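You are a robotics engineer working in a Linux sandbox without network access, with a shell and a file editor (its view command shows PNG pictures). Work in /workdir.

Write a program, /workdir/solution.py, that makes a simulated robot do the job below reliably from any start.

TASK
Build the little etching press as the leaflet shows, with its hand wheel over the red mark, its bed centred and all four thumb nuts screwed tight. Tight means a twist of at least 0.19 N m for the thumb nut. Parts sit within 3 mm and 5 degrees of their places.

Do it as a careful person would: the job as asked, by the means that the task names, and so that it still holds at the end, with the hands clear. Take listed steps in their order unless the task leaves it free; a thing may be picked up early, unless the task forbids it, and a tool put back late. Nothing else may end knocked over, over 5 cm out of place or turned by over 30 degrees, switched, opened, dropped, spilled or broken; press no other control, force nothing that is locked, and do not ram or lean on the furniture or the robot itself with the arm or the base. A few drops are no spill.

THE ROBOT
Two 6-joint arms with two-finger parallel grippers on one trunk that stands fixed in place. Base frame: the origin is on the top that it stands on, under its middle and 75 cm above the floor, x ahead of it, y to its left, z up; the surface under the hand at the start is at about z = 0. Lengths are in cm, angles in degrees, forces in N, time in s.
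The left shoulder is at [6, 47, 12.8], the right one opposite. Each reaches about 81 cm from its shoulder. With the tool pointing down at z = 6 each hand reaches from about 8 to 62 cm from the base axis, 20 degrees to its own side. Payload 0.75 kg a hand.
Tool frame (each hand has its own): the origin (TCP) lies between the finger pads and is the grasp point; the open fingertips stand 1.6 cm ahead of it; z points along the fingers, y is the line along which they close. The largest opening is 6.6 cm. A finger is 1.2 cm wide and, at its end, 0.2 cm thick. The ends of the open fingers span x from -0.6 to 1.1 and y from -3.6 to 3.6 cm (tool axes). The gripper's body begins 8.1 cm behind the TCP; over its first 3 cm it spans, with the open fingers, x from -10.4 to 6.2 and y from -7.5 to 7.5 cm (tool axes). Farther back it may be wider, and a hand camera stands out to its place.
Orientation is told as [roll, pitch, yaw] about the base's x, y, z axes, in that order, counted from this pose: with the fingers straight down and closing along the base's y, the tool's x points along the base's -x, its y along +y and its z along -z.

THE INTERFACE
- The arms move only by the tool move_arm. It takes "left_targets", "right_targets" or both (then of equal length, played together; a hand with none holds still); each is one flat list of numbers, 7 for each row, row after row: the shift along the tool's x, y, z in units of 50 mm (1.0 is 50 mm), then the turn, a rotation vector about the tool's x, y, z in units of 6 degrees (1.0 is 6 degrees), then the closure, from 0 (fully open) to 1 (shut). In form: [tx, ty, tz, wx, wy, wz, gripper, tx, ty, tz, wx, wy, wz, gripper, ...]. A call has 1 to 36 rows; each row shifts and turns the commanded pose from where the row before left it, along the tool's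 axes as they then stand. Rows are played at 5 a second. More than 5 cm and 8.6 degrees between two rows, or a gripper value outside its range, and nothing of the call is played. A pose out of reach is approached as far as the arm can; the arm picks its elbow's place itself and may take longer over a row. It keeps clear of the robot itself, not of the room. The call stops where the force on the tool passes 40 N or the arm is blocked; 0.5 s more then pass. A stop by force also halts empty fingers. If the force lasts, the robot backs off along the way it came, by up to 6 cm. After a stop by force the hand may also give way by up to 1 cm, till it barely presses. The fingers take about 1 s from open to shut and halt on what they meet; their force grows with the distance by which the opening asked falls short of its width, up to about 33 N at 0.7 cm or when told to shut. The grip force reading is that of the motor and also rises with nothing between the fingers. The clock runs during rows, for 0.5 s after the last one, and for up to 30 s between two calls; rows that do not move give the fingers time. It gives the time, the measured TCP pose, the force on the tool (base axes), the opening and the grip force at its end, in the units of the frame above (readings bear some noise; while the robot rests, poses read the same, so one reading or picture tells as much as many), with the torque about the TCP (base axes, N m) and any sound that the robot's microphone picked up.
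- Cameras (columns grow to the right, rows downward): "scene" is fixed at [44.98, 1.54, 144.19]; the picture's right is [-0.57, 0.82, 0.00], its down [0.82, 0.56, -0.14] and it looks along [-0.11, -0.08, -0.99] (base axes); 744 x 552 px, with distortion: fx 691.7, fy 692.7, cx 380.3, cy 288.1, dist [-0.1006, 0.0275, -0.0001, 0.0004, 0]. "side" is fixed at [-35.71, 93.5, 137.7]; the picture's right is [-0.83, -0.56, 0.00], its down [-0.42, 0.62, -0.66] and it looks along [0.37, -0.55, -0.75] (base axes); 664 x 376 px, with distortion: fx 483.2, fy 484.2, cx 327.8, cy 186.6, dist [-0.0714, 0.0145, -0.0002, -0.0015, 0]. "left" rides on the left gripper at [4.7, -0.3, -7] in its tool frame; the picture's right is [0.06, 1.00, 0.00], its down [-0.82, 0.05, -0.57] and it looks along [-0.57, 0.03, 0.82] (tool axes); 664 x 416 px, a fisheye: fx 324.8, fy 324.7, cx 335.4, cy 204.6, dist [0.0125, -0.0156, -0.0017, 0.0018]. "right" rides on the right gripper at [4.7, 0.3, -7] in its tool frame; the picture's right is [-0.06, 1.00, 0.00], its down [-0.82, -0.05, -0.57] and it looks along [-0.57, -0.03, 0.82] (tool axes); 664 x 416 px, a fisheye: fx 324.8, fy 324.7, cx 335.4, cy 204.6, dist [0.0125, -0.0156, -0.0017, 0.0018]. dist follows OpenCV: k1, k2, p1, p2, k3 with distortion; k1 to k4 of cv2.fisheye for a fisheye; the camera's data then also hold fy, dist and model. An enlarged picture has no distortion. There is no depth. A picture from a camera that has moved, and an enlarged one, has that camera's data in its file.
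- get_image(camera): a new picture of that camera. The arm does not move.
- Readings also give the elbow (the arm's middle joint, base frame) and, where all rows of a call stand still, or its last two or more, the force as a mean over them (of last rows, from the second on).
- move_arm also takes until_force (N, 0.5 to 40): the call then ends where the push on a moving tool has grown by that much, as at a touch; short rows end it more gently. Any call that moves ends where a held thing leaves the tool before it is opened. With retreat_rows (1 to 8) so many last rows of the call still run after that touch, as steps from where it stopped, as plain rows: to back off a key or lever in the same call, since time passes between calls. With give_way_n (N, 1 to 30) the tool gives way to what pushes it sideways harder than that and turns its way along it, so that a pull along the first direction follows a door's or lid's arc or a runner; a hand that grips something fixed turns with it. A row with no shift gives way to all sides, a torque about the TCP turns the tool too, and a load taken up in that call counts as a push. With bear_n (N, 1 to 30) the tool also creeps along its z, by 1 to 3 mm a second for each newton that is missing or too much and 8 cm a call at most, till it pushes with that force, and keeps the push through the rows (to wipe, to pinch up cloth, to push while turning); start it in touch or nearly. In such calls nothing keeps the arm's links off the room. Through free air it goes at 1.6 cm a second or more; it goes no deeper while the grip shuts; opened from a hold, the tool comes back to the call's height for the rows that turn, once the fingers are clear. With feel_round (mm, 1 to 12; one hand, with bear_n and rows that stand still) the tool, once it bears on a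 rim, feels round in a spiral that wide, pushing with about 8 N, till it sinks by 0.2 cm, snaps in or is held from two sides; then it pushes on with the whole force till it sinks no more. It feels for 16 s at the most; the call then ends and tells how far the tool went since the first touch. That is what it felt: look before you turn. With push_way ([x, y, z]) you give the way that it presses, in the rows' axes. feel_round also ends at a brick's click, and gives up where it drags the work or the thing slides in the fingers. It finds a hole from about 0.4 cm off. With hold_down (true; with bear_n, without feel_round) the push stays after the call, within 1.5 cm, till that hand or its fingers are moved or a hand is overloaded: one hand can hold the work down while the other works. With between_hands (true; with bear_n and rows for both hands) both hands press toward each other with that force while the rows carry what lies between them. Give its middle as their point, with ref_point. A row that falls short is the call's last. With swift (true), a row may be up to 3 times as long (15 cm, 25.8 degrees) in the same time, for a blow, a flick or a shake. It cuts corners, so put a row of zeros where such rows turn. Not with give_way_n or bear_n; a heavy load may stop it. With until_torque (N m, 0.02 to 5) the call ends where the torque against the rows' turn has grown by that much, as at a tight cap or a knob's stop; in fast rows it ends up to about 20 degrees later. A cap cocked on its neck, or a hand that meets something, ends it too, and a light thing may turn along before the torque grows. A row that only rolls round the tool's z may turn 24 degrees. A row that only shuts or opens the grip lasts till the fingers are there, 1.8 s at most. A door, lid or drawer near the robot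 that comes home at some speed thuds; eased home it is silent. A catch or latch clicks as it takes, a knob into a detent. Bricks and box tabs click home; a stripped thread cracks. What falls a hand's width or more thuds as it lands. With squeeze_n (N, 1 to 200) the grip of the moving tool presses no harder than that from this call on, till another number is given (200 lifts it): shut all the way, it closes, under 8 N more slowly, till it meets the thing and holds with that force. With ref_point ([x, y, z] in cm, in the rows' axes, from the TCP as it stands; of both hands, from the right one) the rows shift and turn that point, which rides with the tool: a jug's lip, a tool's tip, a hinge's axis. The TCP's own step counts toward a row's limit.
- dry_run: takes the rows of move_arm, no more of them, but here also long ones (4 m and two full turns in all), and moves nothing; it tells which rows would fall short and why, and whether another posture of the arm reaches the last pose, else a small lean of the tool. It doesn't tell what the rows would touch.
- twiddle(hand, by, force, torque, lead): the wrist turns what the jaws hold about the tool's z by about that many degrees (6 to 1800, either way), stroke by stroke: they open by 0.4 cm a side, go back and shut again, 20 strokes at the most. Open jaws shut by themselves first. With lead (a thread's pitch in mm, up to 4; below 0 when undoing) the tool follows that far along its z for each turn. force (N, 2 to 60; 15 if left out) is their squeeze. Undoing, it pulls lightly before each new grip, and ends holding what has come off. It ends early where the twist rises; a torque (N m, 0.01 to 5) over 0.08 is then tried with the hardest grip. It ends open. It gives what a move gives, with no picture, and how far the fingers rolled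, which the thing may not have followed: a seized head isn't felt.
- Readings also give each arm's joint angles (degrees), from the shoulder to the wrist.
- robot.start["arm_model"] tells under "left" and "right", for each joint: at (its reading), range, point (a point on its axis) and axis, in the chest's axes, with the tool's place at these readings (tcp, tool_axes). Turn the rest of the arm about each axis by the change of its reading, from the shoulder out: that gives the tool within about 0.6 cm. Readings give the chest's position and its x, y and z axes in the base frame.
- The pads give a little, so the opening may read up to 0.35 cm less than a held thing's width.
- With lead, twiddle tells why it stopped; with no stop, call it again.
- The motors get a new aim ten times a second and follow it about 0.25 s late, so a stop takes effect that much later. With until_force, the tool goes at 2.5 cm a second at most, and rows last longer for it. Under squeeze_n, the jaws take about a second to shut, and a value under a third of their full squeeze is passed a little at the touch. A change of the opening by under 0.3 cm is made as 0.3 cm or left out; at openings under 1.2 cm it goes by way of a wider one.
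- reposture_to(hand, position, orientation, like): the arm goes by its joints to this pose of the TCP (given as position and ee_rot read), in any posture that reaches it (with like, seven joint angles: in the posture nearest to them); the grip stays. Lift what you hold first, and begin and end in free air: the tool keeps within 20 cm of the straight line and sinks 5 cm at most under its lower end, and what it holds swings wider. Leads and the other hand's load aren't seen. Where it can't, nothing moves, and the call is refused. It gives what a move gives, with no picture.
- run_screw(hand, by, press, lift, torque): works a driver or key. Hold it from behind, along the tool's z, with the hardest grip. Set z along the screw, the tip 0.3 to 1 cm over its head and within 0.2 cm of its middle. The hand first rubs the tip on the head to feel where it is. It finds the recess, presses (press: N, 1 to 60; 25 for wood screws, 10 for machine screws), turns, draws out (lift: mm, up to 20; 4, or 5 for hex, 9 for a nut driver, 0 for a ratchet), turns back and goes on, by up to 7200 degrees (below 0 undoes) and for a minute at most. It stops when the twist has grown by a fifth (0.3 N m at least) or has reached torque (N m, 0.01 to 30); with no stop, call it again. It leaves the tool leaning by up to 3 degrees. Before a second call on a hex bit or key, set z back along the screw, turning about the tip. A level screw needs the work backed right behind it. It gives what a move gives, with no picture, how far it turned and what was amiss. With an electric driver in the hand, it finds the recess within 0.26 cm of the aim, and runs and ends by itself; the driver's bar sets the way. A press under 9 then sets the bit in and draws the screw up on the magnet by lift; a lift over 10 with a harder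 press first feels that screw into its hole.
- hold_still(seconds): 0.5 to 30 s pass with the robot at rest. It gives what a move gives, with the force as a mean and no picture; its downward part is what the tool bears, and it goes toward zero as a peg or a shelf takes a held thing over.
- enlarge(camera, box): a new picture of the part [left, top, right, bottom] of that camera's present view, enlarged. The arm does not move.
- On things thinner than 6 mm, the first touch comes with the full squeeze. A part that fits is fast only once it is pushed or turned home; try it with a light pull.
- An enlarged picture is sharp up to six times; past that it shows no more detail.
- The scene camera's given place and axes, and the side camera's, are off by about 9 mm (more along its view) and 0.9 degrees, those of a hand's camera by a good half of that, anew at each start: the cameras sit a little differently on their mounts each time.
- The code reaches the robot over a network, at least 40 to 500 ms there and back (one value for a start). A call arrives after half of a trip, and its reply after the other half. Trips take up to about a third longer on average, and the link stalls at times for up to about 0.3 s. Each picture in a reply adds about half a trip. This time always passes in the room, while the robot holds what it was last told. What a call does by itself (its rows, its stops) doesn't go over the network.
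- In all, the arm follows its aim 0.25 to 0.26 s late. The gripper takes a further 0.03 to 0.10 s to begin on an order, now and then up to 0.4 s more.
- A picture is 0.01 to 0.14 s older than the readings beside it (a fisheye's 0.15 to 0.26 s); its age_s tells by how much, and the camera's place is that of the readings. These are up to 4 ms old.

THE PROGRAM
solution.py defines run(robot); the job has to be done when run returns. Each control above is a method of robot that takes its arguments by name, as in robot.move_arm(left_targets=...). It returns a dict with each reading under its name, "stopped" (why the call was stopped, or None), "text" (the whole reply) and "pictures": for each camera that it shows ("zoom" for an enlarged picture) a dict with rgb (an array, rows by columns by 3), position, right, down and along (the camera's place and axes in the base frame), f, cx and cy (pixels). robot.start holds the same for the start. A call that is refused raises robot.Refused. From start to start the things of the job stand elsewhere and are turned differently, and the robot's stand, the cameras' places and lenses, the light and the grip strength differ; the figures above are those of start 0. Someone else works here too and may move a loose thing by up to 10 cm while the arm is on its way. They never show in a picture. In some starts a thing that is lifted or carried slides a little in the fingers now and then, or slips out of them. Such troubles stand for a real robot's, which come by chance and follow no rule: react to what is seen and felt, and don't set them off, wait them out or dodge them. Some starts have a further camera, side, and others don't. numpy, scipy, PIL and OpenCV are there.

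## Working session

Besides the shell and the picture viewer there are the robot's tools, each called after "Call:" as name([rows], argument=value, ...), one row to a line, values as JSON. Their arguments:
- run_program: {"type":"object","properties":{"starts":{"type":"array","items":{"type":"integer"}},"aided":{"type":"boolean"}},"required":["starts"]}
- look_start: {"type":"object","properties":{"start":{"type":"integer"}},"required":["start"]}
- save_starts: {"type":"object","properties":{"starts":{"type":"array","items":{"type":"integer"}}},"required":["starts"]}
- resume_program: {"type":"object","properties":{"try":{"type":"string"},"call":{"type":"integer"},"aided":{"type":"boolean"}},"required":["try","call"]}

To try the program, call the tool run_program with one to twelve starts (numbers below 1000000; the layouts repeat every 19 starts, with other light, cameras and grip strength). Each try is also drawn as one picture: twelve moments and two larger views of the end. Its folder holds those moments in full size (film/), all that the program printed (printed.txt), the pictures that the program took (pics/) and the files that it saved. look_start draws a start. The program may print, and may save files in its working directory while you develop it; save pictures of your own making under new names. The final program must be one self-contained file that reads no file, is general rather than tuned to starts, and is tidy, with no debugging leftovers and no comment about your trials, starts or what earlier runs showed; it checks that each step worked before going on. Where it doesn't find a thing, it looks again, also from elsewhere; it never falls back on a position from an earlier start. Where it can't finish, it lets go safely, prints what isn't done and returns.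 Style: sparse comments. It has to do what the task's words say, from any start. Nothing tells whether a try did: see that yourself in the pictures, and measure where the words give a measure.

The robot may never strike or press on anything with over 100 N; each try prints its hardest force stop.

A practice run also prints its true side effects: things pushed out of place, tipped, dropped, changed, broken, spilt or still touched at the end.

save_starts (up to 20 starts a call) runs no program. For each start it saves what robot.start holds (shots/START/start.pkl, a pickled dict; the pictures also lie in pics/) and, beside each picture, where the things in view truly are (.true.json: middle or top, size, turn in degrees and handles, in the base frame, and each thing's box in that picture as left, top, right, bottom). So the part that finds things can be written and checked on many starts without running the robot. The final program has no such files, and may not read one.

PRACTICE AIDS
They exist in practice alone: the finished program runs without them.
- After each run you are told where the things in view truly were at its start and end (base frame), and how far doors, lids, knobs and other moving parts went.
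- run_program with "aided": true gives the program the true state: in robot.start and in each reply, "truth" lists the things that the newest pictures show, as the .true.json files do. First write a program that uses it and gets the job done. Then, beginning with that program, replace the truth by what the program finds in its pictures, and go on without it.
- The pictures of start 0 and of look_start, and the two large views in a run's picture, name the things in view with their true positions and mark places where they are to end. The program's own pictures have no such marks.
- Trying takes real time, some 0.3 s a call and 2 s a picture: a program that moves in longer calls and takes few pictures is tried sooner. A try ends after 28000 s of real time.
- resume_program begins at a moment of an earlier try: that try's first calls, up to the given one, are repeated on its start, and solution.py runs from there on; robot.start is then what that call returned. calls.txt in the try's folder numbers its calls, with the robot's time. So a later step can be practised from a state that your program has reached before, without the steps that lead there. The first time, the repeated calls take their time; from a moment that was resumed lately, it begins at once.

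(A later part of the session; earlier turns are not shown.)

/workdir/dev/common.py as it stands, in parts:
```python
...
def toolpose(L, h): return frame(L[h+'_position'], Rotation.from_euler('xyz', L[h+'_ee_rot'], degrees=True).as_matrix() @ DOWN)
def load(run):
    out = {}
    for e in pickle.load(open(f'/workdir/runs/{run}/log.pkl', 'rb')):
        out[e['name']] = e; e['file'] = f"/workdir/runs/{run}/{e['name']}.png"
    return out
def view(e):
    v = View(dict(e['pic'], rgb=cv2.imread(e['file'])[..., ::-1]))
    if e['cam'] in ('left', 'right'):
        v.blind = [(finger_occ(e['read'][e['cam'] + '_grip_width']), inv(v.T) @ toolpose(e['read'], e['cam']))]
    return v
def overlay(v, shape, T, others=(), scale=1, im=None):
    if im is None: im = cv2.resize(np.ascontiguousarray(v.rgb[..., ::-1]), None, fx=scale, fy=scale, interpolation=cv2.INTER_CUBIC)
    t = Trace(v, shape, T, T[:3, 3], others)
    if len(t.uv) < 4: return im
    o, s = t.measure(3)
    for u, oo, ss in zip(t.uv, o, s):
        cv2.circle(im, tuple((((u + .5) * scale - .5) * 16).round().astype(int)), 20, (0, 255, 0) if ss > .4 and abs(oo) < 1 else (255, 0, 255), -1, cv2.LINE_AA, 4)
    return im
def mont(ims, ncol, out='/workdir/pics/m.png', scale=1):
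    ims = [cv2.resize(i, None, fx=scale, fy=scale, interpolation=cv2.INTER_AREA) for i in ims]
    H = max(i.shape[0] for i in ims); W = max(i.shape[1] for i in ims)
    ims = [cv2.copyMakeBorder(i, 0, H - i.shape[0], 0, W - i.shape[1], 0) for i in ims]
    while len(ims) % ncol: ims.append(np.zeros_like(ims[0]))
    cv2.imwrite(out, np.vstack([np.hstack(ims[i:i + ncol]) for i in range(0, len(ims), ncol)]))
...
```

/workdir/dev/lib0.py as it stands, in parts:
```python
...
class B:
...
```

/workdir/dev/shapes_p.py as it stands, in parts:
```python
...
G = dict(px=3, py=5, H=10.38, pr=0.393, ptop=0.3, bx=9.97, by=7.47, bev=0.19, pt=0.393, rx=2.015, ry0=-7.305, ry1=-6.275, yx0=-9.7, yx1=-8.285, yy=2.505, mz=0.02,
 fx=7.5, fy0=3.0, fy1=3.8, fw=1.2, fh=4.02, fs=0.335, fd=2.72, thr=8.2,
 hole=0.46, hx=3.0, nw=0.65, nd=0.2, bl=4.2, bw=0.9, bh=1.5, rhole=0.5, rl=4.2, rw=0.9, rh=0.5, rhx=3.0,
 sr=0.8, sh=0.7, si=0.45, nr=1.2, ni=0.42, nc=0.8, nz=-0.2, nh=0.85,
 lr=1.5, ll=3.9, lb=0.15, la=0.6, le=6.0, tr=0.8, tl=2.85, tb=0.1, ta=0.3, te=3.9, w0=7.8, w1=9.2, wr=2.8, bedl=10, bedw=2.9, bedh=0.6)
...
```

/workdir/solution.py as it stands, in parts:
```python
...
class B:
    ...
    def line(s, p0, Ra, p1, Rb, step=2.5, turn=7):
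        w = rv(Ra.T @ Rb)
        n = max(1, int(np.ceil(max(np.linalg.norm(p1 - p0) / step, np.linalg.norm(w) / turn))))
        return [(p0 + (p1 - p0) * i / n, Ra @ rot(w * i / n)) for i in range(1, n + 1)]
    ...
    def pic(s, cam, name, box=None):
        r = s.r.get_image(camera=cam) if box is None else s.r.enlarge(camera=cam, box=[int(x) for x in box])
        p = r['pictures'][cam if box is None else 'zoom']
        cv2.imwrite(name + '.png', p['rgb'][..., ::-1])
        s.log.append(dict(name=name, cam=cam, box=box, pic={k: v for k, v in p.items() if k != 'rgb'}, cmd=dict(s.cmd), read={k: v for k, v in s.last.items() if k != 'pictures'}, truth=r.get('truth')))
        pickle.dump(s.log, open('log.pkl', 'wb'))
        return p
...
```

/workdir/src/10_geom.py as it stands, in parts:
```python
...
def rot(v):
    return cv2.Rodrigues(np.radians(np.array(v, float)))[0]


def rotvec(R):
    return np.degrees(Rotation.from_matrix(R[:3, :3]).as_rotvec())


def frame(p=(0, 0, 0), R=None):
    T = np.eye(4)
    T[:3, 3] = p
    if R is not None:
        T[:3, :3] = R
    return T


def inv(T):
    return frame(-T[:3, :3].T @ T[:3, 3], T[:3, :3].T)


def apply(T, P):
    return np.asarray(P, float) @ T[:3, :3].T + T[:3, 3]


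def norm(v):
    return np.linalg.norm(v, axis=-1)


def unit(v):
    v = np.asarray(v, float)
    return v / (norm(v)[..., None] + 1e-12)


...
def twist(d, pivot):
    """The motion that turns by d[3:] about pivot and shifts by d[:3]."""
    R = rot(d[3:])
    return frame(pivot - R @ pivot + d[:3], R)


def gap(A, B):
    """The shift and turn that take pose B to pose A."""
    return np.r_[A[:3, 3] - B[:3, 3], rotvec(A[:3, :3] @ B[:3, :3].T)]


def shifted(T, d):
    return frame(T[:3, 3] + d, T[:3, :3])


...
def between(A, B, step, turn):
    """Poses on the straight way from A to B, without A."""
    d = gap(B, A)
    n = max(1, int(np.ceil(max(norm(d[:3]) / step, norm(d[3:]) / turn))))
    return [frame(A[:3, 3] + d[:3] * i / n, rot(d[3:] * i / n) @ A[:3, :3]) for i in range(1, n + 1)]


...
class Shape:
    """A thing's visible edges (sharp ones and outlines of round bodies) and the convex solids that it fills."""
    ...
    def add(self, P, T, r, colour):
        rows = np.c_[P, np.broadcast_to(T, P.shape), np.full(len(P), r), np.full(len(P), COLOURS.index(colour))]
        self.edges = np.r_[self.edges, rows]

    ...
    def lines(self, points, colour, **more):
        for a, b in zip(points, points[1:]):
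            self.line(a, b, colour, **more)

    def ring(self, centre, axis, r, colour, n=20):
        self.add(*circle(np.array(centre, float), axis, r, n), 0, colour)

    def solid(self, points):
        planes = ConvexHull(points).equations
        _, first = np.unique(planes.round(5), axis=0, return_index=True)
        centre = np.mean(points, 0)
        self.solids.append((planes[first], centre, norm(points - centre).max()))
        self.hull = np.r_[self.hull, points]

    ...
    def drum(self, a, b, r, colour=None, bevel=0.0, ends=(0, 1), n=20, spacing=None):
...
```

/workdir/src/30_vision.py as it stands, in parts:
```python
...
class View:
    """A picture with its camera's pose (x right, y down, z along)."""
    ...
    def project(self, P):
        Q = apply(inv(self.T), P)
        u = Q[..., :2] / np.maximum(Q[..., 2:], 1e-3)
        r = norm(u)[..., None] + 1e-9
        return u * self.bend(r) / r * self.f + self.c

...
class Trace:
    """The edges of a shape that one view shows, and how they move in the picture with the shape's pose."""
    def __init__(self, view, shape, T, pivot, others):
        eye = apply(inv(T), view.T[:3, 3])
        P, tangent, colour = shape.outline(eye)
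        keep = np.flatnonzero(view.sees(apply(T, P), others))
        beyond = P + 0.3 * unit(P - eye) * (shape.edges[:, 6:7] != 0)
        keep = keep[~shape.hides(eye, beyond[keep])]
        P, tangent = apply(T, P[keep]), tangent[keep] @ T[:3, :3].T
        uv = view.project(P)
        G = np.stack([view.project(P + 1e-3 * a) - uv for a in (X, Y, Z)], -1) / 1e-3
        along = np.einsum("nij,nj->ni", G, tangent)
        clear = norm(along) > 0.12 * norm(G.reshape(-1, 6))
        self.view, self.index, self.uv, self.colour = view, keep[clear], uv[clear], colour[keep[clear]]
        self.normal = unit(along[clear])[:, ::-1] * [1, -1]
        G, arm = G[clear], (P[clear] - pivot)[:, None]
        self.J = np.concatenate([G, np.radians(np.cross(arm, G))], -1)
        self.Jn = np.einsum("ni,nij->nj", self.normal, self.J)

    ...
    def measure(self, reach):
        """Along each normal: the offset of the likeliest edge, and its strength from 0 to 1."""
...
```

```bash
cd /workdir
cat > dev/kin.py <<'EOF'
HAND = np.array([[0.0, 0, 1], [0, 1, 0], [-1, 0, 0]])
def forward(Q, lengths):
    Q = np.atleast_2d(Q)
    upper = Rotation.from_euler("ZY", Q[:, :2], degrees=True)
    fore = Rotation.from_euler("ZY", np.c_[Q[:, 0], Q[:, 1] + Q[:, 2]], degrees=True)
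    hand = fore * Rotation.from_euler("XYX", Q[:, 3:], degrees=True)
    T = np.tile(np.eye(4), (len(Q), 1, 1))
    T[:, :3, :3] = hand.as_matrix() @ HAND
    T[:, :3, 3] = sum(length * link.apply(X) for length, link in zip(lengths, (upper, fore, hand)))
    return T
def inverse(T, lengths):
    T = np.reshape(T, (-1, 4, 4))
    a, b, c = lengths
    W = T[:, :3, 3] - c * T[:, :3, 2]
    with np.errstate(invalid="ignore"):
        elbow = np.arccos((norm(W) ** 2 - a * a - b * b) / (2 * a * b))
    waist = np.arctan2(W[:, 1], W[:, 0])
    shoulder = -np.arctan2(W[:, 2], norm(W[:, :2])) - np.arctan2(b * np.sin(elbow), a + b * np.cos(elbow))
    fore = Rotation.from_euler("ZY", np.c_[waist, np.nan_to_num(shoulder + elbow)])
    M = fore.inv().as_matrix() @ T[:, :3, :3] @ HAND.T
    return np.degrees(np.c_[waist, shoulder, elbow, np.arctan2(M[:, 1, 0], -M[:, 2, 0]), np.arccos(np.clip(M[:, 0, 0], -1, 1)), np.arctan2(M[:, 0, 1], M[:, 0, 2])])
EOF
cat > dev/cal3.py <<'EOF'
exec(open('/workdir/dev/common.py').read()); exec(open('/workdir/dev/kin.py').read())
D = pickle.load(open('dev/cal1.pkl','rb')); K=[0,1,3,4,5,6]
def gaps(A,B): return np.c_[A[:,:3,3]-B[:,:3,3], np.degrees(Rotation.from_matrix(A[:,:3,:3]@B[:,:3,:3].transpose(0,2,1)).as_rotvec())]
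out={}
for (run,h),rec in D.items():
    S=int(run.split('start')[1]); st=pickle.load(open(f'shots/{S}/start.pkl','rb')); H={'l':'left','r':'right'}[h]
    m=st['arm_model'][H]; P=np.array(m['point']); sh=P[1]+st['chest position']
    ln=np.array([norm(P[3]-P[1]),norm(P[5]-P[3]),norm(m['tcp']-P[5])])
    Tr=np.array([toolpose(r['L'],H) for r in rec]); Q=inverse(frame(-sh)@Tr,ln)
    qs=np.array([r['L'][H+'_joint angles'] for r in rec])[:,K]
    sg=np.sign([np.corrcoef(Q[:,j],qs[:,j])[0,1] for j in range(6)])
    print(run,h,'len',ln,'sign',sg,'zero',(Q-sg*qs).mean(0),(Q-sg*qs).std(0))
    C=inv(Tr[0])@rec[0]['read']; true=np.array([r['true'] for r in rec])
    def model(x,Q): return frame(sh+x[6:9],rot([x[9],x[10],0]))@forward(Q+x[:6],ln+np.r_[x[11:13],0])@C@twist(x[13:19],np.zeros(3))
    for name,sig in (('no len',np.r_[[2]*6,.5,.5,.3,.3,.3,1e-4,1e-4,.4,.4,.7,.4,.4,.4]),('len',np.r_[[2]*6,.5,.5,.3,.3,.3,.2,.2,.4,.4,.7,.4,.4,.4]),('bare',np.r_[[2]*6,.5,.5,1e-4,1e-4,1e-4,1e-4,1e-4,.4,.4,.7,.4,.4,.4])):
        s=least_squares(lambda x:np.r_[(gaps(true,model(x*sig,Q))/np.array([.03,.03,.03,.07,.07,.07])).ravel(),x],np.zeros(19),loss='soft_l1',f_scale=2,max_nfev=15)
        x=s.x*sig; g=gaps(true,model(x,Q)); sd=np.sqrt(np.diag(np.linalg.inv(s.jac.T@s.jac)))*sig
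        print(f'  {name:7s}',np.sqrt((g**2).mean(0)).round(3),x[:6],x[6:11],x[11:13],x[13:])
        if name=='no len': out[run,h]=C@twist(x[13:19],np.zeros(3))
    print('   sd',sd)
pickle.dump(out,open('dev/mounts.pkl','wb'))
EOF
time python3 dev/cal3.py
```

```text
005_start8 l len [30.59 30.   19.97] sign [-1.  1.  1. -1.  1. -1.] zero [ -0.01 -78.79 -11.16   0.01  -0.07  -0.06] [0.04 0.08 0.12 0.06 0.08 0.06]
  no len  [0.02 0.02 0.02 0.07 0.05 0.05] [-0.79  0.18 -0.18  2.97 -0.87  1.63] [ 0.03 -0.11 -0.3   0.1  -0.16] [ 0. -0.] [-0.4  -0.5  -0.1  -0.31 -0.3  -0.09]
  len     [0.02 0.02 0.02 0.07 0.05 0.05] [-0.8   0.17 -0.17  2.97 -0.86  1.63] [ 0.01 -0.08 -0.31  0.08 -0.17] [0.04 0.01] [-0.39 -0.53 -0.07 -0.3  -0.3  -0.09]
  bare    [0.02 0.02 0.03 0.07 0.06 0.07] [-0.83  0.3  -0.05  3.11 -1.07  1.6 ] [-0.03 -0.09 -0.    0.   -0.  ] [-0.  0.] [-0.4  -0.61  0.   -0.33 -0.25 -0.06]
   sd [0.05 0.05 0.06 0.02 0.04 0.41 0.05 0.03 0.   0.   0.   0.   0.   0.04 0.02 0.02 0.02 0.23 0.33]
005_start8 r len [30.59 30.   19.97] sign [1. 1. 1. 1. 1. 1.] zero [  0.01 -78.78 -11.19  -0.02  -0.05   0.06] [0.03 0.05 0.06 0.05 0.05 0.06]
  no len  [0.03 0.03 0.02 0.1  0.05 0.06] [ 0.18  0.02  0.37 -0.36 -1.34 -0.78] [ 0.3   0.15 -0.24  0.1  -0.21] [-0.  0.] [-0.08 -0.06 -0.82 -0.58 -0.01 -0.03]
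  len     [0.03 0.03 0.02 0.1  0.05 0.06] [ 0.19 -0.    0.38 -0.35 -1.35 -0.77] [ 0.3   0.14 -0.21  0.07 -0.2 ] [-0.05  0.02] [-0.08 -0.05 -0.84 -0.59 -0.01 -0.03]
  bare    [0.03 0.04 0.03 0.1  0.06 0.07] [ 0.19 -0.04  0.43 -0.45 -1.49 -0.75] [ 0.24  0.14 -0.   -0.   -0.  ] [-0.  0.] [-0.08 -0.16 -0.74 -0.65 -0.03 -0.05]
   sd [0.05 0.05 0.07 0.02 0.05 0.4  0.04 0.04 0.   0.   0.   0.   0.   0.04 0.02 0.02 0.02 0.23 0.32]
005_start6 l len [30.59 30.01 19.98] sign [-1.  1.  1. -1.  1. -1.] zero [  0.   -78.81 -11.19   0.01  -0.02  -0.04] [0.04 0.03 0.05 0.06 0.06 0.05]
  no len  [0.02 0.02 0.02 0.06 0.04 0.06] [-0.12  0.31  0.12  0.65  0.42 -0.56] [ 0.65  0.1  -0.21  0.01 -0.35] [0. 0.] [-0.08 -0.33 -0.07  0.28 -0.36 -0.26]
  len     [0.02 0.02 0.02 0.06 0.04 0.06] [-0.12  0.3   0.12  0.65  0.42 -0.56] [ 0.64  0.13 -0.2   0.01 -0.35] [0.02 0.02] [-0.08 -0.35 -0.06  0.28 -0.36 -0.26]
  bare    [0.03 0.02 0.05 0.07 0.04 0.06] [-0.12  0.33  0.12  0.89  0.29 -0.56] [ 0.51  0.11 -0.    0.   -0.  ] [-0.  0.] [-0.07 -0.4  -0.02  0.21 -0.31 -0.23]
   sd [0.05 0.05 0.07 0.02 0.04 0.42 0.05 0.04 0.   0.   0.   0.   0.   0.04 0.02 0.02 0.02 0.24 0.34]
005_start6 r len [30.59 30.   19.97] sign [1. 1. 1. 1. 1. 1.] zero [  0.01 -78.78 -11.24  -0.01  -0.02   0.06] [0.03 0.05 0.07 0.05 0.06 0.05]
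  no len  [0.03 0.03 0.02 0.06 0.07 0.06] [-0.02  0.42 -0.44  0.58 -2.77 -1.16] [-0.56 -0.05 -0.25  0.01 -0.2 ] [-0.  0.] [ 0.62  0.33 -0.98  0.44 -0.22 -0.28]
  len     [0.03 0.03 0.02 0.06 0.07 0.06] [-0.01  0.4  -0.43  0.58 -2.79 -1.15] [-0.61 -0.15 -0.19 -0.03 -0.18] [0.01 0.08] [ 0.63  0.31 -0.94  0.43 -0.22 -0.27]
  bare    [0.04 0.03 0.03 0.07 0.07 0.06] [ 0.    0.44 -0.39  0.44 -2.9  -1.13] [-0.64 -0.07 -0.   -0.   -0.  ] [-0.  0.] [ 0.62  0.24 -0.89  0.39 -0.25 -0.29]
   sd [0.07 0.07 0.08 0.02 0.05 0.43 0.06 0.05 0.   0.   0.   0.   0.   0.04 0.02 0.02 0.02 0.24 0.35]
005_start14 l len [30.58 30.01 19.97] sign [-1.  1.  1. -1.  1. -1.] zero [ -0.   -78.87 -11.08   0.01  -0.07  -0.05] [0.04 0.08 0.14 0.05 0.09 0.04]
  no len  [0.04 0.02 0.03 0.05 0.06 0.07] [ 0.11  0.28  0.06  0.07  1.75 -0.01] [ 1.11  0.1  -0.24 -0.17 -0.21] [-0.  0.] [-0.24 -0.66  0.7  -0.02  0.05  0.05]
  len     [0.04 0.02 0.03 0.05 0.06 0.07] [ 0.1   0.27  0.06  0.07  1.75 -0.02] [ 1.09  0.13 -0.22 -0.15 -0.2 ] [0.   0.03] [-0.24 -0.66  0.72 -0.02  0.05  0.05]
  bare    [0.04 0.03 0.04 0.04 0.07 0.07] [ 0.09  0.16  0.13  0.15  1.62 -0.03] [ 1.07  0.12 -0.    0.   -0.  ] [-0.  0.] [-0.24 -0.74  0.77 -0.08  0.07  0.07]
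   sd [0.06 0.05 0.06 0.02 0.04 0.4  0.05 0.03 0.   0.   0.   0.   0.   0.04 0.02 0.02 0.02 0.23 0.32]
005_start14 r len [30.59 30.01 19.97] sign [1. 1. 1. 1. 1. 1.] zero [  0.04 -78.77 -11.25  -0.03  -0.02   0.07] [0.03 0.04 0.05 0.06 0.05 0.05]
  no len  [0.02 0.03 0.02 0.07 0.06 0.05] [-0.57  0.06 -0.57  1.93 -1.   -0.08] [-0.08  0.02 -0.34  0.2   0.2 ] [0. 0.] [-0.39  0.29 -0.79  0.1   0.1   0.1 ]
  len     [0.02 0.03 0.02 0.07 0.06 0.05] [-0.56 -0.01 -0.53  1.93 -1.   -0.08] [-0.14 -0.07 -0.3   0.17  0.22] [0.05 0.1 ] [-0.39  0.25 -0.72  0.08  0.1   0.1 ]
  bare    [0.03 0.03 0.05 0.08 0.07 0.06] [-0.56  0.08 -0.42  2.15 -1.22 -0.06] [ 0.03 -0.08 -0.    0.    0.  ] [-0.  0.] [-0.37  0.14 -0.68  0.09  0.16  0.14]
   sd [0.05 0.05 0.07 0.02 0.05 0.4  0.04 0.04 0.   0.   0.   0.   0.   0.04 0.02 0.02 0.02 0.23 0.33]
real	0m2.365s
user	0m2.422s
sys	0m0.084s
```

```bash
cd /workdir; cat > dev/fing1.py <<'EOF'
exec(open('/workdir/dev/common.py').read())
M=pickle.load(open('dev/mounts.pkl','rb'))
ims=[]
for (run,h),C in M.items():
    L=load(run)
    st=[cv2.imread(L[f'{h}{i:02d}']['file']) for i in range(26)]
    im=np.percentile(st,85,axis=0).astype(np.uint8)
    v=view(L[f'{h}00']); v.T=C
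    im=cv2.resize(np.clip(im*1.6,0,255).astype(np.uint8),None,fx=2,fy=2,interpolation=cv2.INTER_CUBIC)
    w=L[f'{h}00']['read'][{'l':'left','r':'right'}[h]+'_grip_width']
    for k in (-1,1):
        for pts in ([(.4,0,1.6),(-.4,0,1.6),(-2.7,0,-5)],[(.4,0,1.6),(2.7,0,-4.6)],[(.4,.2,1.6),(2.7,2.1,-4.6)],[(0,0,0),(0,.1,0)]):
            P=np.concatenate([np.linspace(a,b,20) for a,b in zip(pts,pts[1:])]); P[:,1]=k*(w/2+P[:,1])
            cv2.polylines(im,[((v.project(P)+.5)*2-.5).round().astype(np.int32)],False,(0,255,0),1)
    ims.append(im[150:832])
mont(ims,2,scale=0.6)
EOF
python3 dev/fing1.py
```

```text
(no output)
```

View /workdir/pics/m.png

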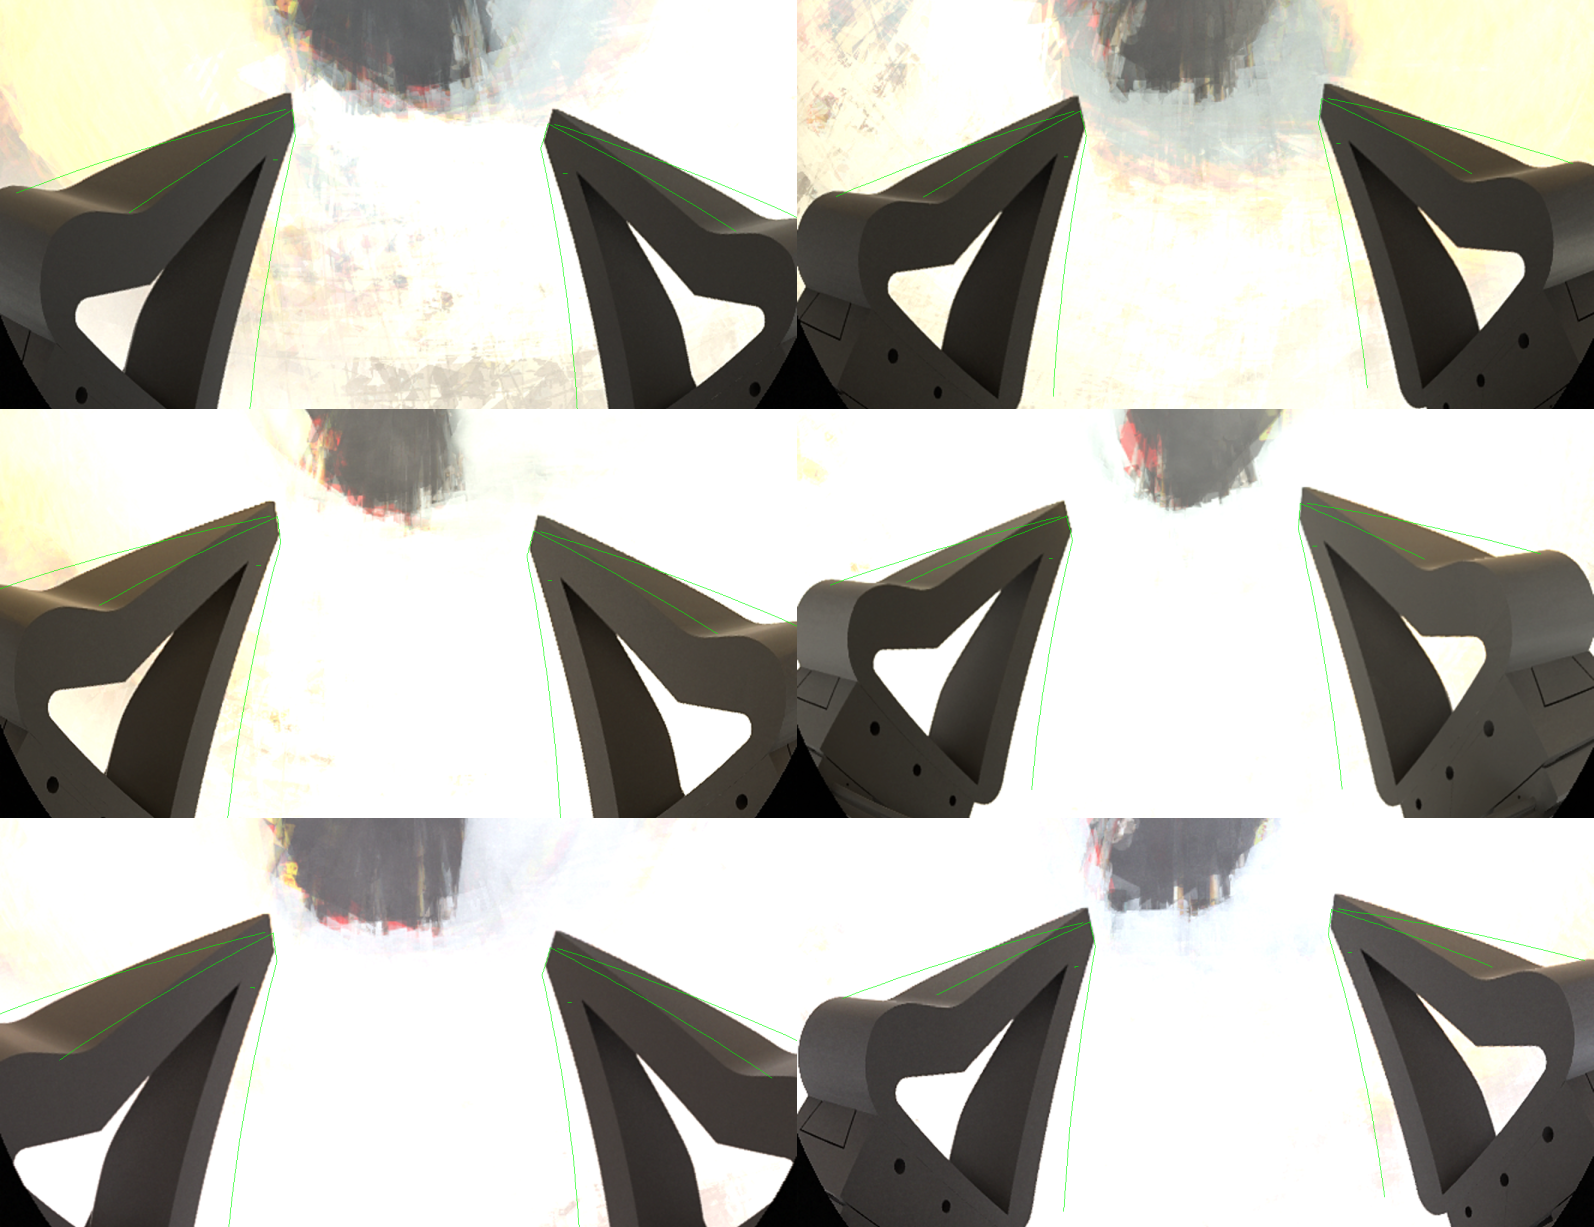

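```bash
cd /workdir; cat > dev/fing2.py <<'EOF'
exec(open('/workdir/dev/common.py').read())
M=pickle.load(open('dev/mounts.pkl','rb'))
G.update(ax=.85,az=1.6,bx=-.2,bz=1.6,cx=-1.6,cy=0.0,dx=2.6,dy=0.0,ay=0.0,ey=.15,fx=2.6,fy=2.0,hx=.2,hz=-.1,ix=-1.1,jx=1.2,iy=0.)
def fingers(g,w=6.6):
    s=Shape()
    for k in (-1,1):
        def p(x,y,z): return (x,k*(w/2+y),z)
        s.add(np.linspace(p(g['ax'],g['ay'],g['az']),p(g['bx'],g['ay'],g['bz']),8)[1:-1],-X,0,'any')
        for a,b in ((p(g['bx'],g['ay'],g['bz']),p(g['cx'],g['cy'],-4)),(p(g['ax'],g['ay']+g['ey'],g['az']),p(g['fx'],g['fy'],-4))):
            s.add(np.linspace(a,b,30)[1:-2],unit(np.subtract(b,a)),0,'any')
    return s
items=[]
for (run,h),C in M.items():
    L=load(run)
    st=[cv2.imread(L[f'{h}{i:02d}']['file']) for i in range(26)]
    im=np.percentile(st,85,axis=0).astype(np.uint8)
    v=View(dict(L[f'{h}00']['pic'],rgb=im[...,::-1])); v.T=C
    items.append([[v],np.eye(4)])
keys='ax az bx cx cy ay ey fx fy'.split()
for it,reach in enumerate((25,15,8,4,3,3)):
    G['bz']=G['az']; J=[];O=[];S=[]
    for m,(vs,T) in enumerate(items):
        v=vs[0]; t=Trace(v,fingers(G),T,np.zeros(3),()); o,s=t.measure(reach); j=np.zeros((len(o),len(keys)+36)); j[:,len(keys)+6*m:len(keys)+6*m+6]=t.Jn
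        for i,k in enumerate(keys):
            g=dict(G,**{k:G[k]+1e-4}); g['bz']=g['az']
            j[:,i]=np.sum((v.project(apply(T,fingers(g).edges[t.index,:3]))-t.uv)*t.normal,1)/1e-4
        J.append(j);O.append(o);S.append(s)
    J,o,s=map(np.concatenate,(J,O,S)); x0=np.r_[np.zeros(len(keys)),np.concatenate([gap(T,np.eye(4)) for _,T in items])]
    W=np.diag(1/np.r_[[.3]*len(keys),np.tile([.03,.03,.04,.1,.1,.5],6)]**2); st=np.zeros(len(W))
    for wd in (reach,reach/2,reach/3):
        w=.1*s/(1+((o-J@st)/wd)**2)**2; A=J.T@(w[:,None]*J)+W; st=np.linalg.solve(A,J.T@(w*o)-W@x0)
    for i,k in enumerate(keys): G[k]+=st[i]
    for m,item in enumerate(items): item[1]=twist(st[len(keys)+6*m:][:6],np.zeros(3))@item[1]
sd=np.sqrt(np.diag(np.linalg.inv(A)))
print(' '.join(f'{k}={G[k]:.2f}({sd[i]:.2f})' for i,k in enumerate(keys)))
for _,T in items: print(gap(T,np.eye(4)))
mont([overlay(vs[0],fingers(G),T,scale=2)[150:832] for vs,T in items[:2]],2,scale=.6)
EOF
python3 dev/fing2.py
```

```text
ax=0.87(0.10) az=1.61(0.16) bx=-0.14(0.10) cx=-1.98(0.17) cy=0.48(0.08) ay=0.01(0.06) ey=0.10(0.23) fx=2.07(0.08) fy=2.36(0.24)
[ 0.    0.01 -0.   -0.01 -0.    0.13]
[-0.01  0.01 -0.   -0.01  0.    0.14]
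[-0.01 -0.   -0.    0.01 -0.   -0.15]
[ 0.01  0.02  0.02 -0.    0.    0.01]
[ 0.02 -0.01 -0.   -0.   -0.01  0.13]
[-0.02  0.01 -0.01 -0.01  0.01 -0.12]
```

View /workdir/pics/m.png

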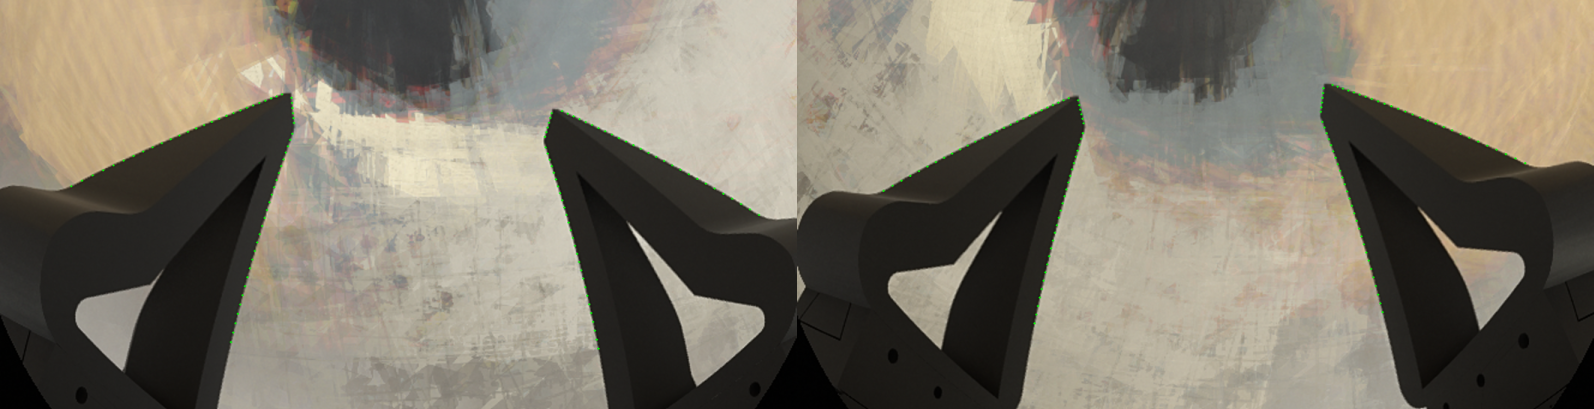

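```bash
cd /workdir
cat > src/20_shapes.py <<'EOF'

# ---------------------------------------------------------------- the kit and the gripper

COLOURS = ("any", "teal", "red", "gold", "cream", "dark")
MAT, PLATE = 0.8, 2.0    # heights over the table
POST_TOP = 10.38
TIP = 1.6
PAD = 0.35    # the middle of the pads along the tool's x


def base_shape():
    s = Shape(0.4)
    s.box((-9.93, -7.43, -1.2), (9.93, 7.43, -0.03))
    x, y, r = 9.78, 7.28, 0.19
    s.lines([(x, y, -r), (-x, y, -r), (-x, -y, -r), (x, -y, -r), (x, y, -r)], "dark", r=r, spacing=0.6)
    for a, b in itertools.product((-1, 1), repeat=2):
        foot = np.array([3 * a, 5 * b, 0])
        s.drum(foot, foot + Z * (POST_TOP - 0.1), 0.393)
        s.line(foot + Z * 0.3, foot + Z * (POST_TOP - 0.2), "any", 0.393)
        s.ring(foot + Z * POST_TOP, Z, 0.3, "any", 12)
        x, top, floor = 7.5 * a, 4.02, 2.72
        s.box((x - 1.2, 3 * b, 0), (x + 1.2, 3.8 * b, floor))
        for k in (-1, 1):
            s.box((x + 0.335 * k, 3 * b, 0), (x + 1.2 * k, 3.8 * b, top))
            s.line((x + 1.2 * k, 3 * b, top), (x + 1.2 * k, 3.8 * b, top), "dark")
            for y in (3 * b, 3.8 * b):
                s.lines([(x + 1.2 * k, y, 0), (x + 1.2 * k, y, top), (x + 0.535 * k, y, top)], "dark")
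                s.lines([(x, y, floor), (x + 0.335 * k, y, floor), (x + 0.335 * k, y, top - 0.2)], "dark")
    for colour, x0, x1, y0, y1 in (("red", -2.015, 2.015, -7.305, -6.275), ("gold", -9.7, -8.285, -2.505, 2.505)):
        s.lines([(x, y, 0.02) for x, y in ((x0, y0), (x1, y0), (x1, y1), (x0, y1), (x0, y0))], colour, spacing=0.2)
    return s


def block_shape():
    s = Shape()
    s.box((-4.2, -0.9, -1.5), (4.2, 0.9, 0.2))
    for a in (-1, 1):
        s.box((0.65 * a, -0.9, -1.5), (4.2 * a, 0.9, 1.5))
        for z in (-1.5, 1.5):
            s.line((4.2 * a, -0.9, z), (4.2 * a, 0.9, z), "teal")
            s.ring((3 * a, 0, z), Z, 0.48, "teal")
        for y in (-0.9, 0.9):
            s.lines([(0, y, -1.5), (4.2 * a, y, -1.5), (4.2 * a, y, 1.5), (0.85 * a, y, 1.5)], "teal")
            s.line((0.65 * a, y, 0.5), (0.65 * a, y, 1.3), "teal")
            s.line((0, y, 0.2), (0.35 * a, y, 0.2), "teal")
    return s


def bar_shape():
    s = Shape()
    s.box((-4.2, -0.9, -0.5), (4.2, 0.9, 0.5), "cream")
    for a, b in itertools.product((-1, 1), repeat=2):
        s.ring((3 * a, 0, 0.5 * b), Z, 0.48, "cream")
    return s


def bed_shape():
    s = Shape(0.4)
    s.box((-10, -2.9, -0.6), (10, 2.9, 0.6), "cream")
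    return s


def sleeve_shape():
    s = Shape(0.15)
    s.drum(-0.7 * Z, 0.7 * Z, 0.8, "any", n=28)
    for z in (-0.7, 0.7):
        s.ring(z * Z, Z, 0.45, "any")
    return s


def nut_shape():
    s = Shape(0.15)
    s.drum(-0.17 * Z, 0.85 * Z, 1.19, "gold", n=28)
    s.drum(-0.85 * Z, -0.17 * Z, 0.8, "gold", ends=(0,))
    for z in (-0.85, 0.85):
        s.ring(z * Z, Z, 0.42, "gold")
    return s


def roller_shape(r, half, axle, end, colour, wheel=False):
    s = Shape()
    s.drum(-half * Y, half * Y, r, colour, 0.2)
    s.drum(half * Y, end * Y, axle, "any", ends=(1,), n=12)
    s.drum(-half * Y, -(7.9 if wheel else end) * Y, axle, "any", ends=() if wheel else (1,), n=12)
    if wheel:
        s.drum(-7.9 * Y, -9.2 * Y, 2.8, "red", 0.15, n=36)
    return s


def finger_shape(opening):
    s = Shape()
    sections = ((TIP, -0.2, 0.9, 0, 0.2), (-4, -2, 2.1, 0.45, 2.4), (-5, -2.4, 2.9, 0.5, 2.5), (-6.5, -2.4, 2.9, 0.5, 2.5))
    for k in (-1, 1):
        s.solid(np.array([(x, k * (opening / 2 + y), z) for z, x0, x1, y0, y1 in sections for x in (x0, x1) for y in (y0, y1)]))
    return s


BASE = base_shape()
EOF
cat > src/40_arm.py <<'EOF'

# ---------------------------------------------------------------- the arms

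HAND = np.array([[0.0, 0, 1], [0, 1, 0], [-1, 0, 0]])


def forward(Q, lengths):
    """Tool poses, from the shoulder, for rows of waist, shoulder, elbow and three wrist angles."""
    Q = np.atleast_2d(Q)
    upper = Rotation.from_euler("ZY", Q[:, :2], degrees=True)
    fore = Rotation.from_euler("ZY", np.c_[Q[:, 0], Q[:, 1] + Q[:, 2]], degrees=True)
    hand = fore * Rotation.from_euler("XYX", Q[:, 3:], degrees=True)
    T = np.tile(np.eye(4), (len(Q), 1, 1))
    T[:, :3, :3] = hand.as_matrix() @ HAND
    T[:, :3, 3] = sum(length * link.apply(X) for length, link in zip(lengths, (upper, fore, hand)))
    return T


def inverse(T, lengths):
    """The angles with the elbow up and the wrist bent down; nan where out of reach."""
    T = np.reshape(T, (-1, 4, 4))
    a, b, c = lengths
    W = T[:, :3, 3] - c * T[:, :3, 2]
    with np.errstate(invalid="ignore"):
        elbow = np.arccos((norm(W) ** 2 - a * a - b * b) / (2 * a * b))
    waist = np.arctan2(W[:, 1], W[:, 0])
    shoulder = -np.arctan2(W[:, 2], norm(W[:, :2])) - np.arctan2(b * np.sin(elbow), a + b * np.cos(elbow))
    M = Rotation.from_euler("ZY", np.c_[waist, np.nan_to_num(shoulder + elbow)]).inv().as_matrix() @ T[:, :3, :3] @ HAND.T
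    wrist = np.arctan2(M[:, 1, 0], -M[:, 2, 0]), np.arccos(np.clip(M[:, 0, 0], -1, 1)), np.arctan2(M[:, 0, 1], M[:, 0, 2])
    return np.degrees(np.column_stack([waist, shoulder, elbow, *wrist]))


class Link:
    """The robot, with its newest readings."""

    def __init__(self, robot):
        self.robot, self.last = robot, dict(robot.start)

    def call(self, control, **arguments):
        reply = getattr(self.robot, control)(**arguments)
        self.last.update(reply)
        return reply

    def picture(self, camera, box=None):
        if box is None:
            return View(self.call("get_image", camera=camera)["pictures"][camera])
        return View(self.call("enlarge", camera=camera, box=[int(round(v)) for v in box])["pictures"]["zoom"])


class Body:
    """An arm's true geometry: how its joints' zeros, its foot and its camera differ from what is read."""

    DOUBT = np.r_[0.7, 0.7, 0.7, 2, 2, 1.5, 1, 1, 0.2, 0.3, 0.3, 0.4, 0.4, 0.7, 0.35, 0.35, 0.35]

    def __init__(self, shoulder, lengths, camera):
        self.shoulder, self.lengths, self.stated = shoulder, lengths, camera
        self.sightings = []
        self.set(np.zeros(17))

    def set(self, x):
        self.x, self.zero = x, x[:6]
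        self.foot = frame(self.shoulder + x[6:9], rot([x[9], x[10], 0]))
        self.camera = self.stated @ frame(x[11:14], rot(x[14:]))

    def poses(self, Q):
        return self.foot @ forward(Q + self.zero, self.lengths)

    def joints(self, T):
        return inverse(inv(self.foot) @ np.asarray(T), self.lengths) - self.zero

    def learn(self, q, camera, cov):
        """Takes in where the camera truly was at the joint angles q."""
        noise = cov + np.diag(np.repeat([0.02, 0.05], 3) ** 2)
        self.sightings.append((q, camera, np.linalg.inv(np.linalg.cholesky(noise))))
        Q, seen, weight = map(np.array, zip(*self.sightings))

        def misfit(x):
            self.set(x * self.DOUBT)
            T = self.poses(Q) @ self.camera
            turn = Rotation.from_matrix(seen[:, :3, :3] @ T[:, :3, :3].transpose(0, 2, 1)).as_rotvec(degrees=True)
            return np.r_[np.einsum("nij,nj->ni", weight, np.c_[seen[:, :3, 3] - T[:, :3, 3], turn]).ravel(), x]

        best = least_squares(misfit, self.x / self.DOUBT, loss="soft_l1", f_scale=2.5, max_nfev=12)
        self.doubt = np.linalg.inv(best.jac.T @ best.jac) * np.outer(self.DOUBT, self.DOUBT)
        return np.abs(misfit(best.x)[:-17]).reshape(-1, 6).max(1)
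EOF
cat > dev/build.py <<'EOF'
import glob, sys
files = sorted(glob.glob('/workdir/src/*.py'))
extra = sys.argv[1:]
if extra and extra[0].startswith('--upto='):
    n = extra.pop(0)[7:]; files = [f for f in files if f.split('/')[-1][:2] <= n]
open('/workdir/solution.py', 'w').write('\n'.join(open(f).read().rstrip('\n') + '\n' for f in files + extra))
compile(open('/workdir/solution.py').read(), 'solution.py', 'exec')
EOF
cat > dev/p_fric.py <<'EOF'
import pickle
np.set_printoptions(precision=2, suppress=True, linewidth=200)
def run(robot):
    link = Link(robot); L = link.last
    h = 'left' if L['left_position'][0] > 39 else 'right'
    def tool(h): return frame(L[h+'_position'], Rotation.from_euler('xyz', L[h+'_ee_rot'], degrees=True).as_matrix() @ DOWN)
    m = L['arm_model'][h]; P = np.array(m['point']); sh = P[1] + L['chest position']
    ln = norm(np.diff([P[1], P[3], P[5], m['tcp']], axis=0))
    def q(): return inverse(frame(-sh) @ tool(h), ln)[0]
    S = dict(order=tool(h), aim=q()); log = []
    def play(A, tag):
        rows = []
        for T in frame(sh) @ forward(A, ln):
            D = inv(S['order']) @ T; rows += [*D[:3, 3] / 5, *rotvec(D) / 6, 0]; S['order'] = T
        S['aim'] = np.atleast_2d(A)[-1]
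        for i in range(0, len(rows), 252): r = link.call('move_arm', **{h + '_targets': [float(v) for v in rows[i:i+252]]})
        if r['stopped']: print(r['stopped'])
        note(tag)
    def note(tag): log.append(dict(tag=tag, t=L['clock'], aim=S['aim'].copy(), q=q(), F=L[h+'_wrist_force'], Tq=L[h+'_ft_torque']))
    def go(g, tag):
        Q = np.linspace(S['aim'], g, 200); T = forward(Q, ln)
        n = int(max(norm(np.diff(T[:, :3, 3], axis=0)).sum() / 3.5, sum(norm(rotvec(a[:3,:3].T @ b[:3,:3])) for a, b in zip(T, T[1:])) / 6)) + 1
        play(np.linspace(S['aim'], g, n + 1)[1:], tag)
    def hold(s, tag): link.call('hold_still', seconds=s); note(tag)
    sgn = 1 if h == 'left' else -1
    if h == 'right' and L['left_position'][1] < 20:
        T0 = tool('left'); rows = []
        for T in between(T0, shifted(T0, (0, 0, 5)), 3, 6) + between(shifted(T0, (0, 0, 5)), shifted(T0, (-3, 42, 5)), 3, 6):
            D = inv(T0) @ T; rows += [*D[:3, 3] / 5, *rotvec(D) / 6, 0]; T0 = T
        link.call('move_arm', left_targets=[float(v) for v in rows])
    rng = np.random.default_rng(1)
    def pose(x, y, z, yaw, lean=(0, 0)): return inverse(frame(np.array([x, sgn * y, z]) - sh, rot([*lean, 0]) @ rot([0, 0, yaw]) @ DOWN), ln)[0]
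    note('start'); n = 0
    while n < 36:
        g = pose(rng.uniform(15, 44), rng.uniform(0, 45), rng.uniform(19, 25), rng.uniform(-70, 70) - 40 * sgn, rng.normal(size=2) * 12)
        if not np.isfinite(g).all() or g[2] < 22 or g[4] > 122 or g[2] > 145: continue
        go(g, 'rand'); n += 1
        hold(0.5, 'h1')
        if n % 6 == 0:
            for s in (0.5, 1, 2, 4): hold(s, 'h')
    for k, g in enumerate((pose(33, 4, 19, 0), pose(35, 30, 19, 0))):
        go(g, 'pre')
        for i, d in enumerate([1] * 8 + [-1] * 16 + [1] * 16 + [-1] * 8):
            play(S['aim'] + 0.17 * d * np.array([1, 1, -1, 1, 1, 1]), f'st{k}')
        for rep in range(4):
            go(g + rng.choice([-3, 3], 6) * [1, .5, .5, 1, 1, 1], 'off'); go(g, 'back')
            play([g + a * np.array([.5, 1, -1, .7, .7, .8]) for a in (1.5, -1.4, 1.3, -1.2, 1.1, -1, .9, -.8, .6, -.4, 0)], 'dither')
    pickle.dump((h, log), open('fric.pkl', 'wb'))
EOF
python3 dev/build.py dev/p_fric.py
```

```text
(no output)
```

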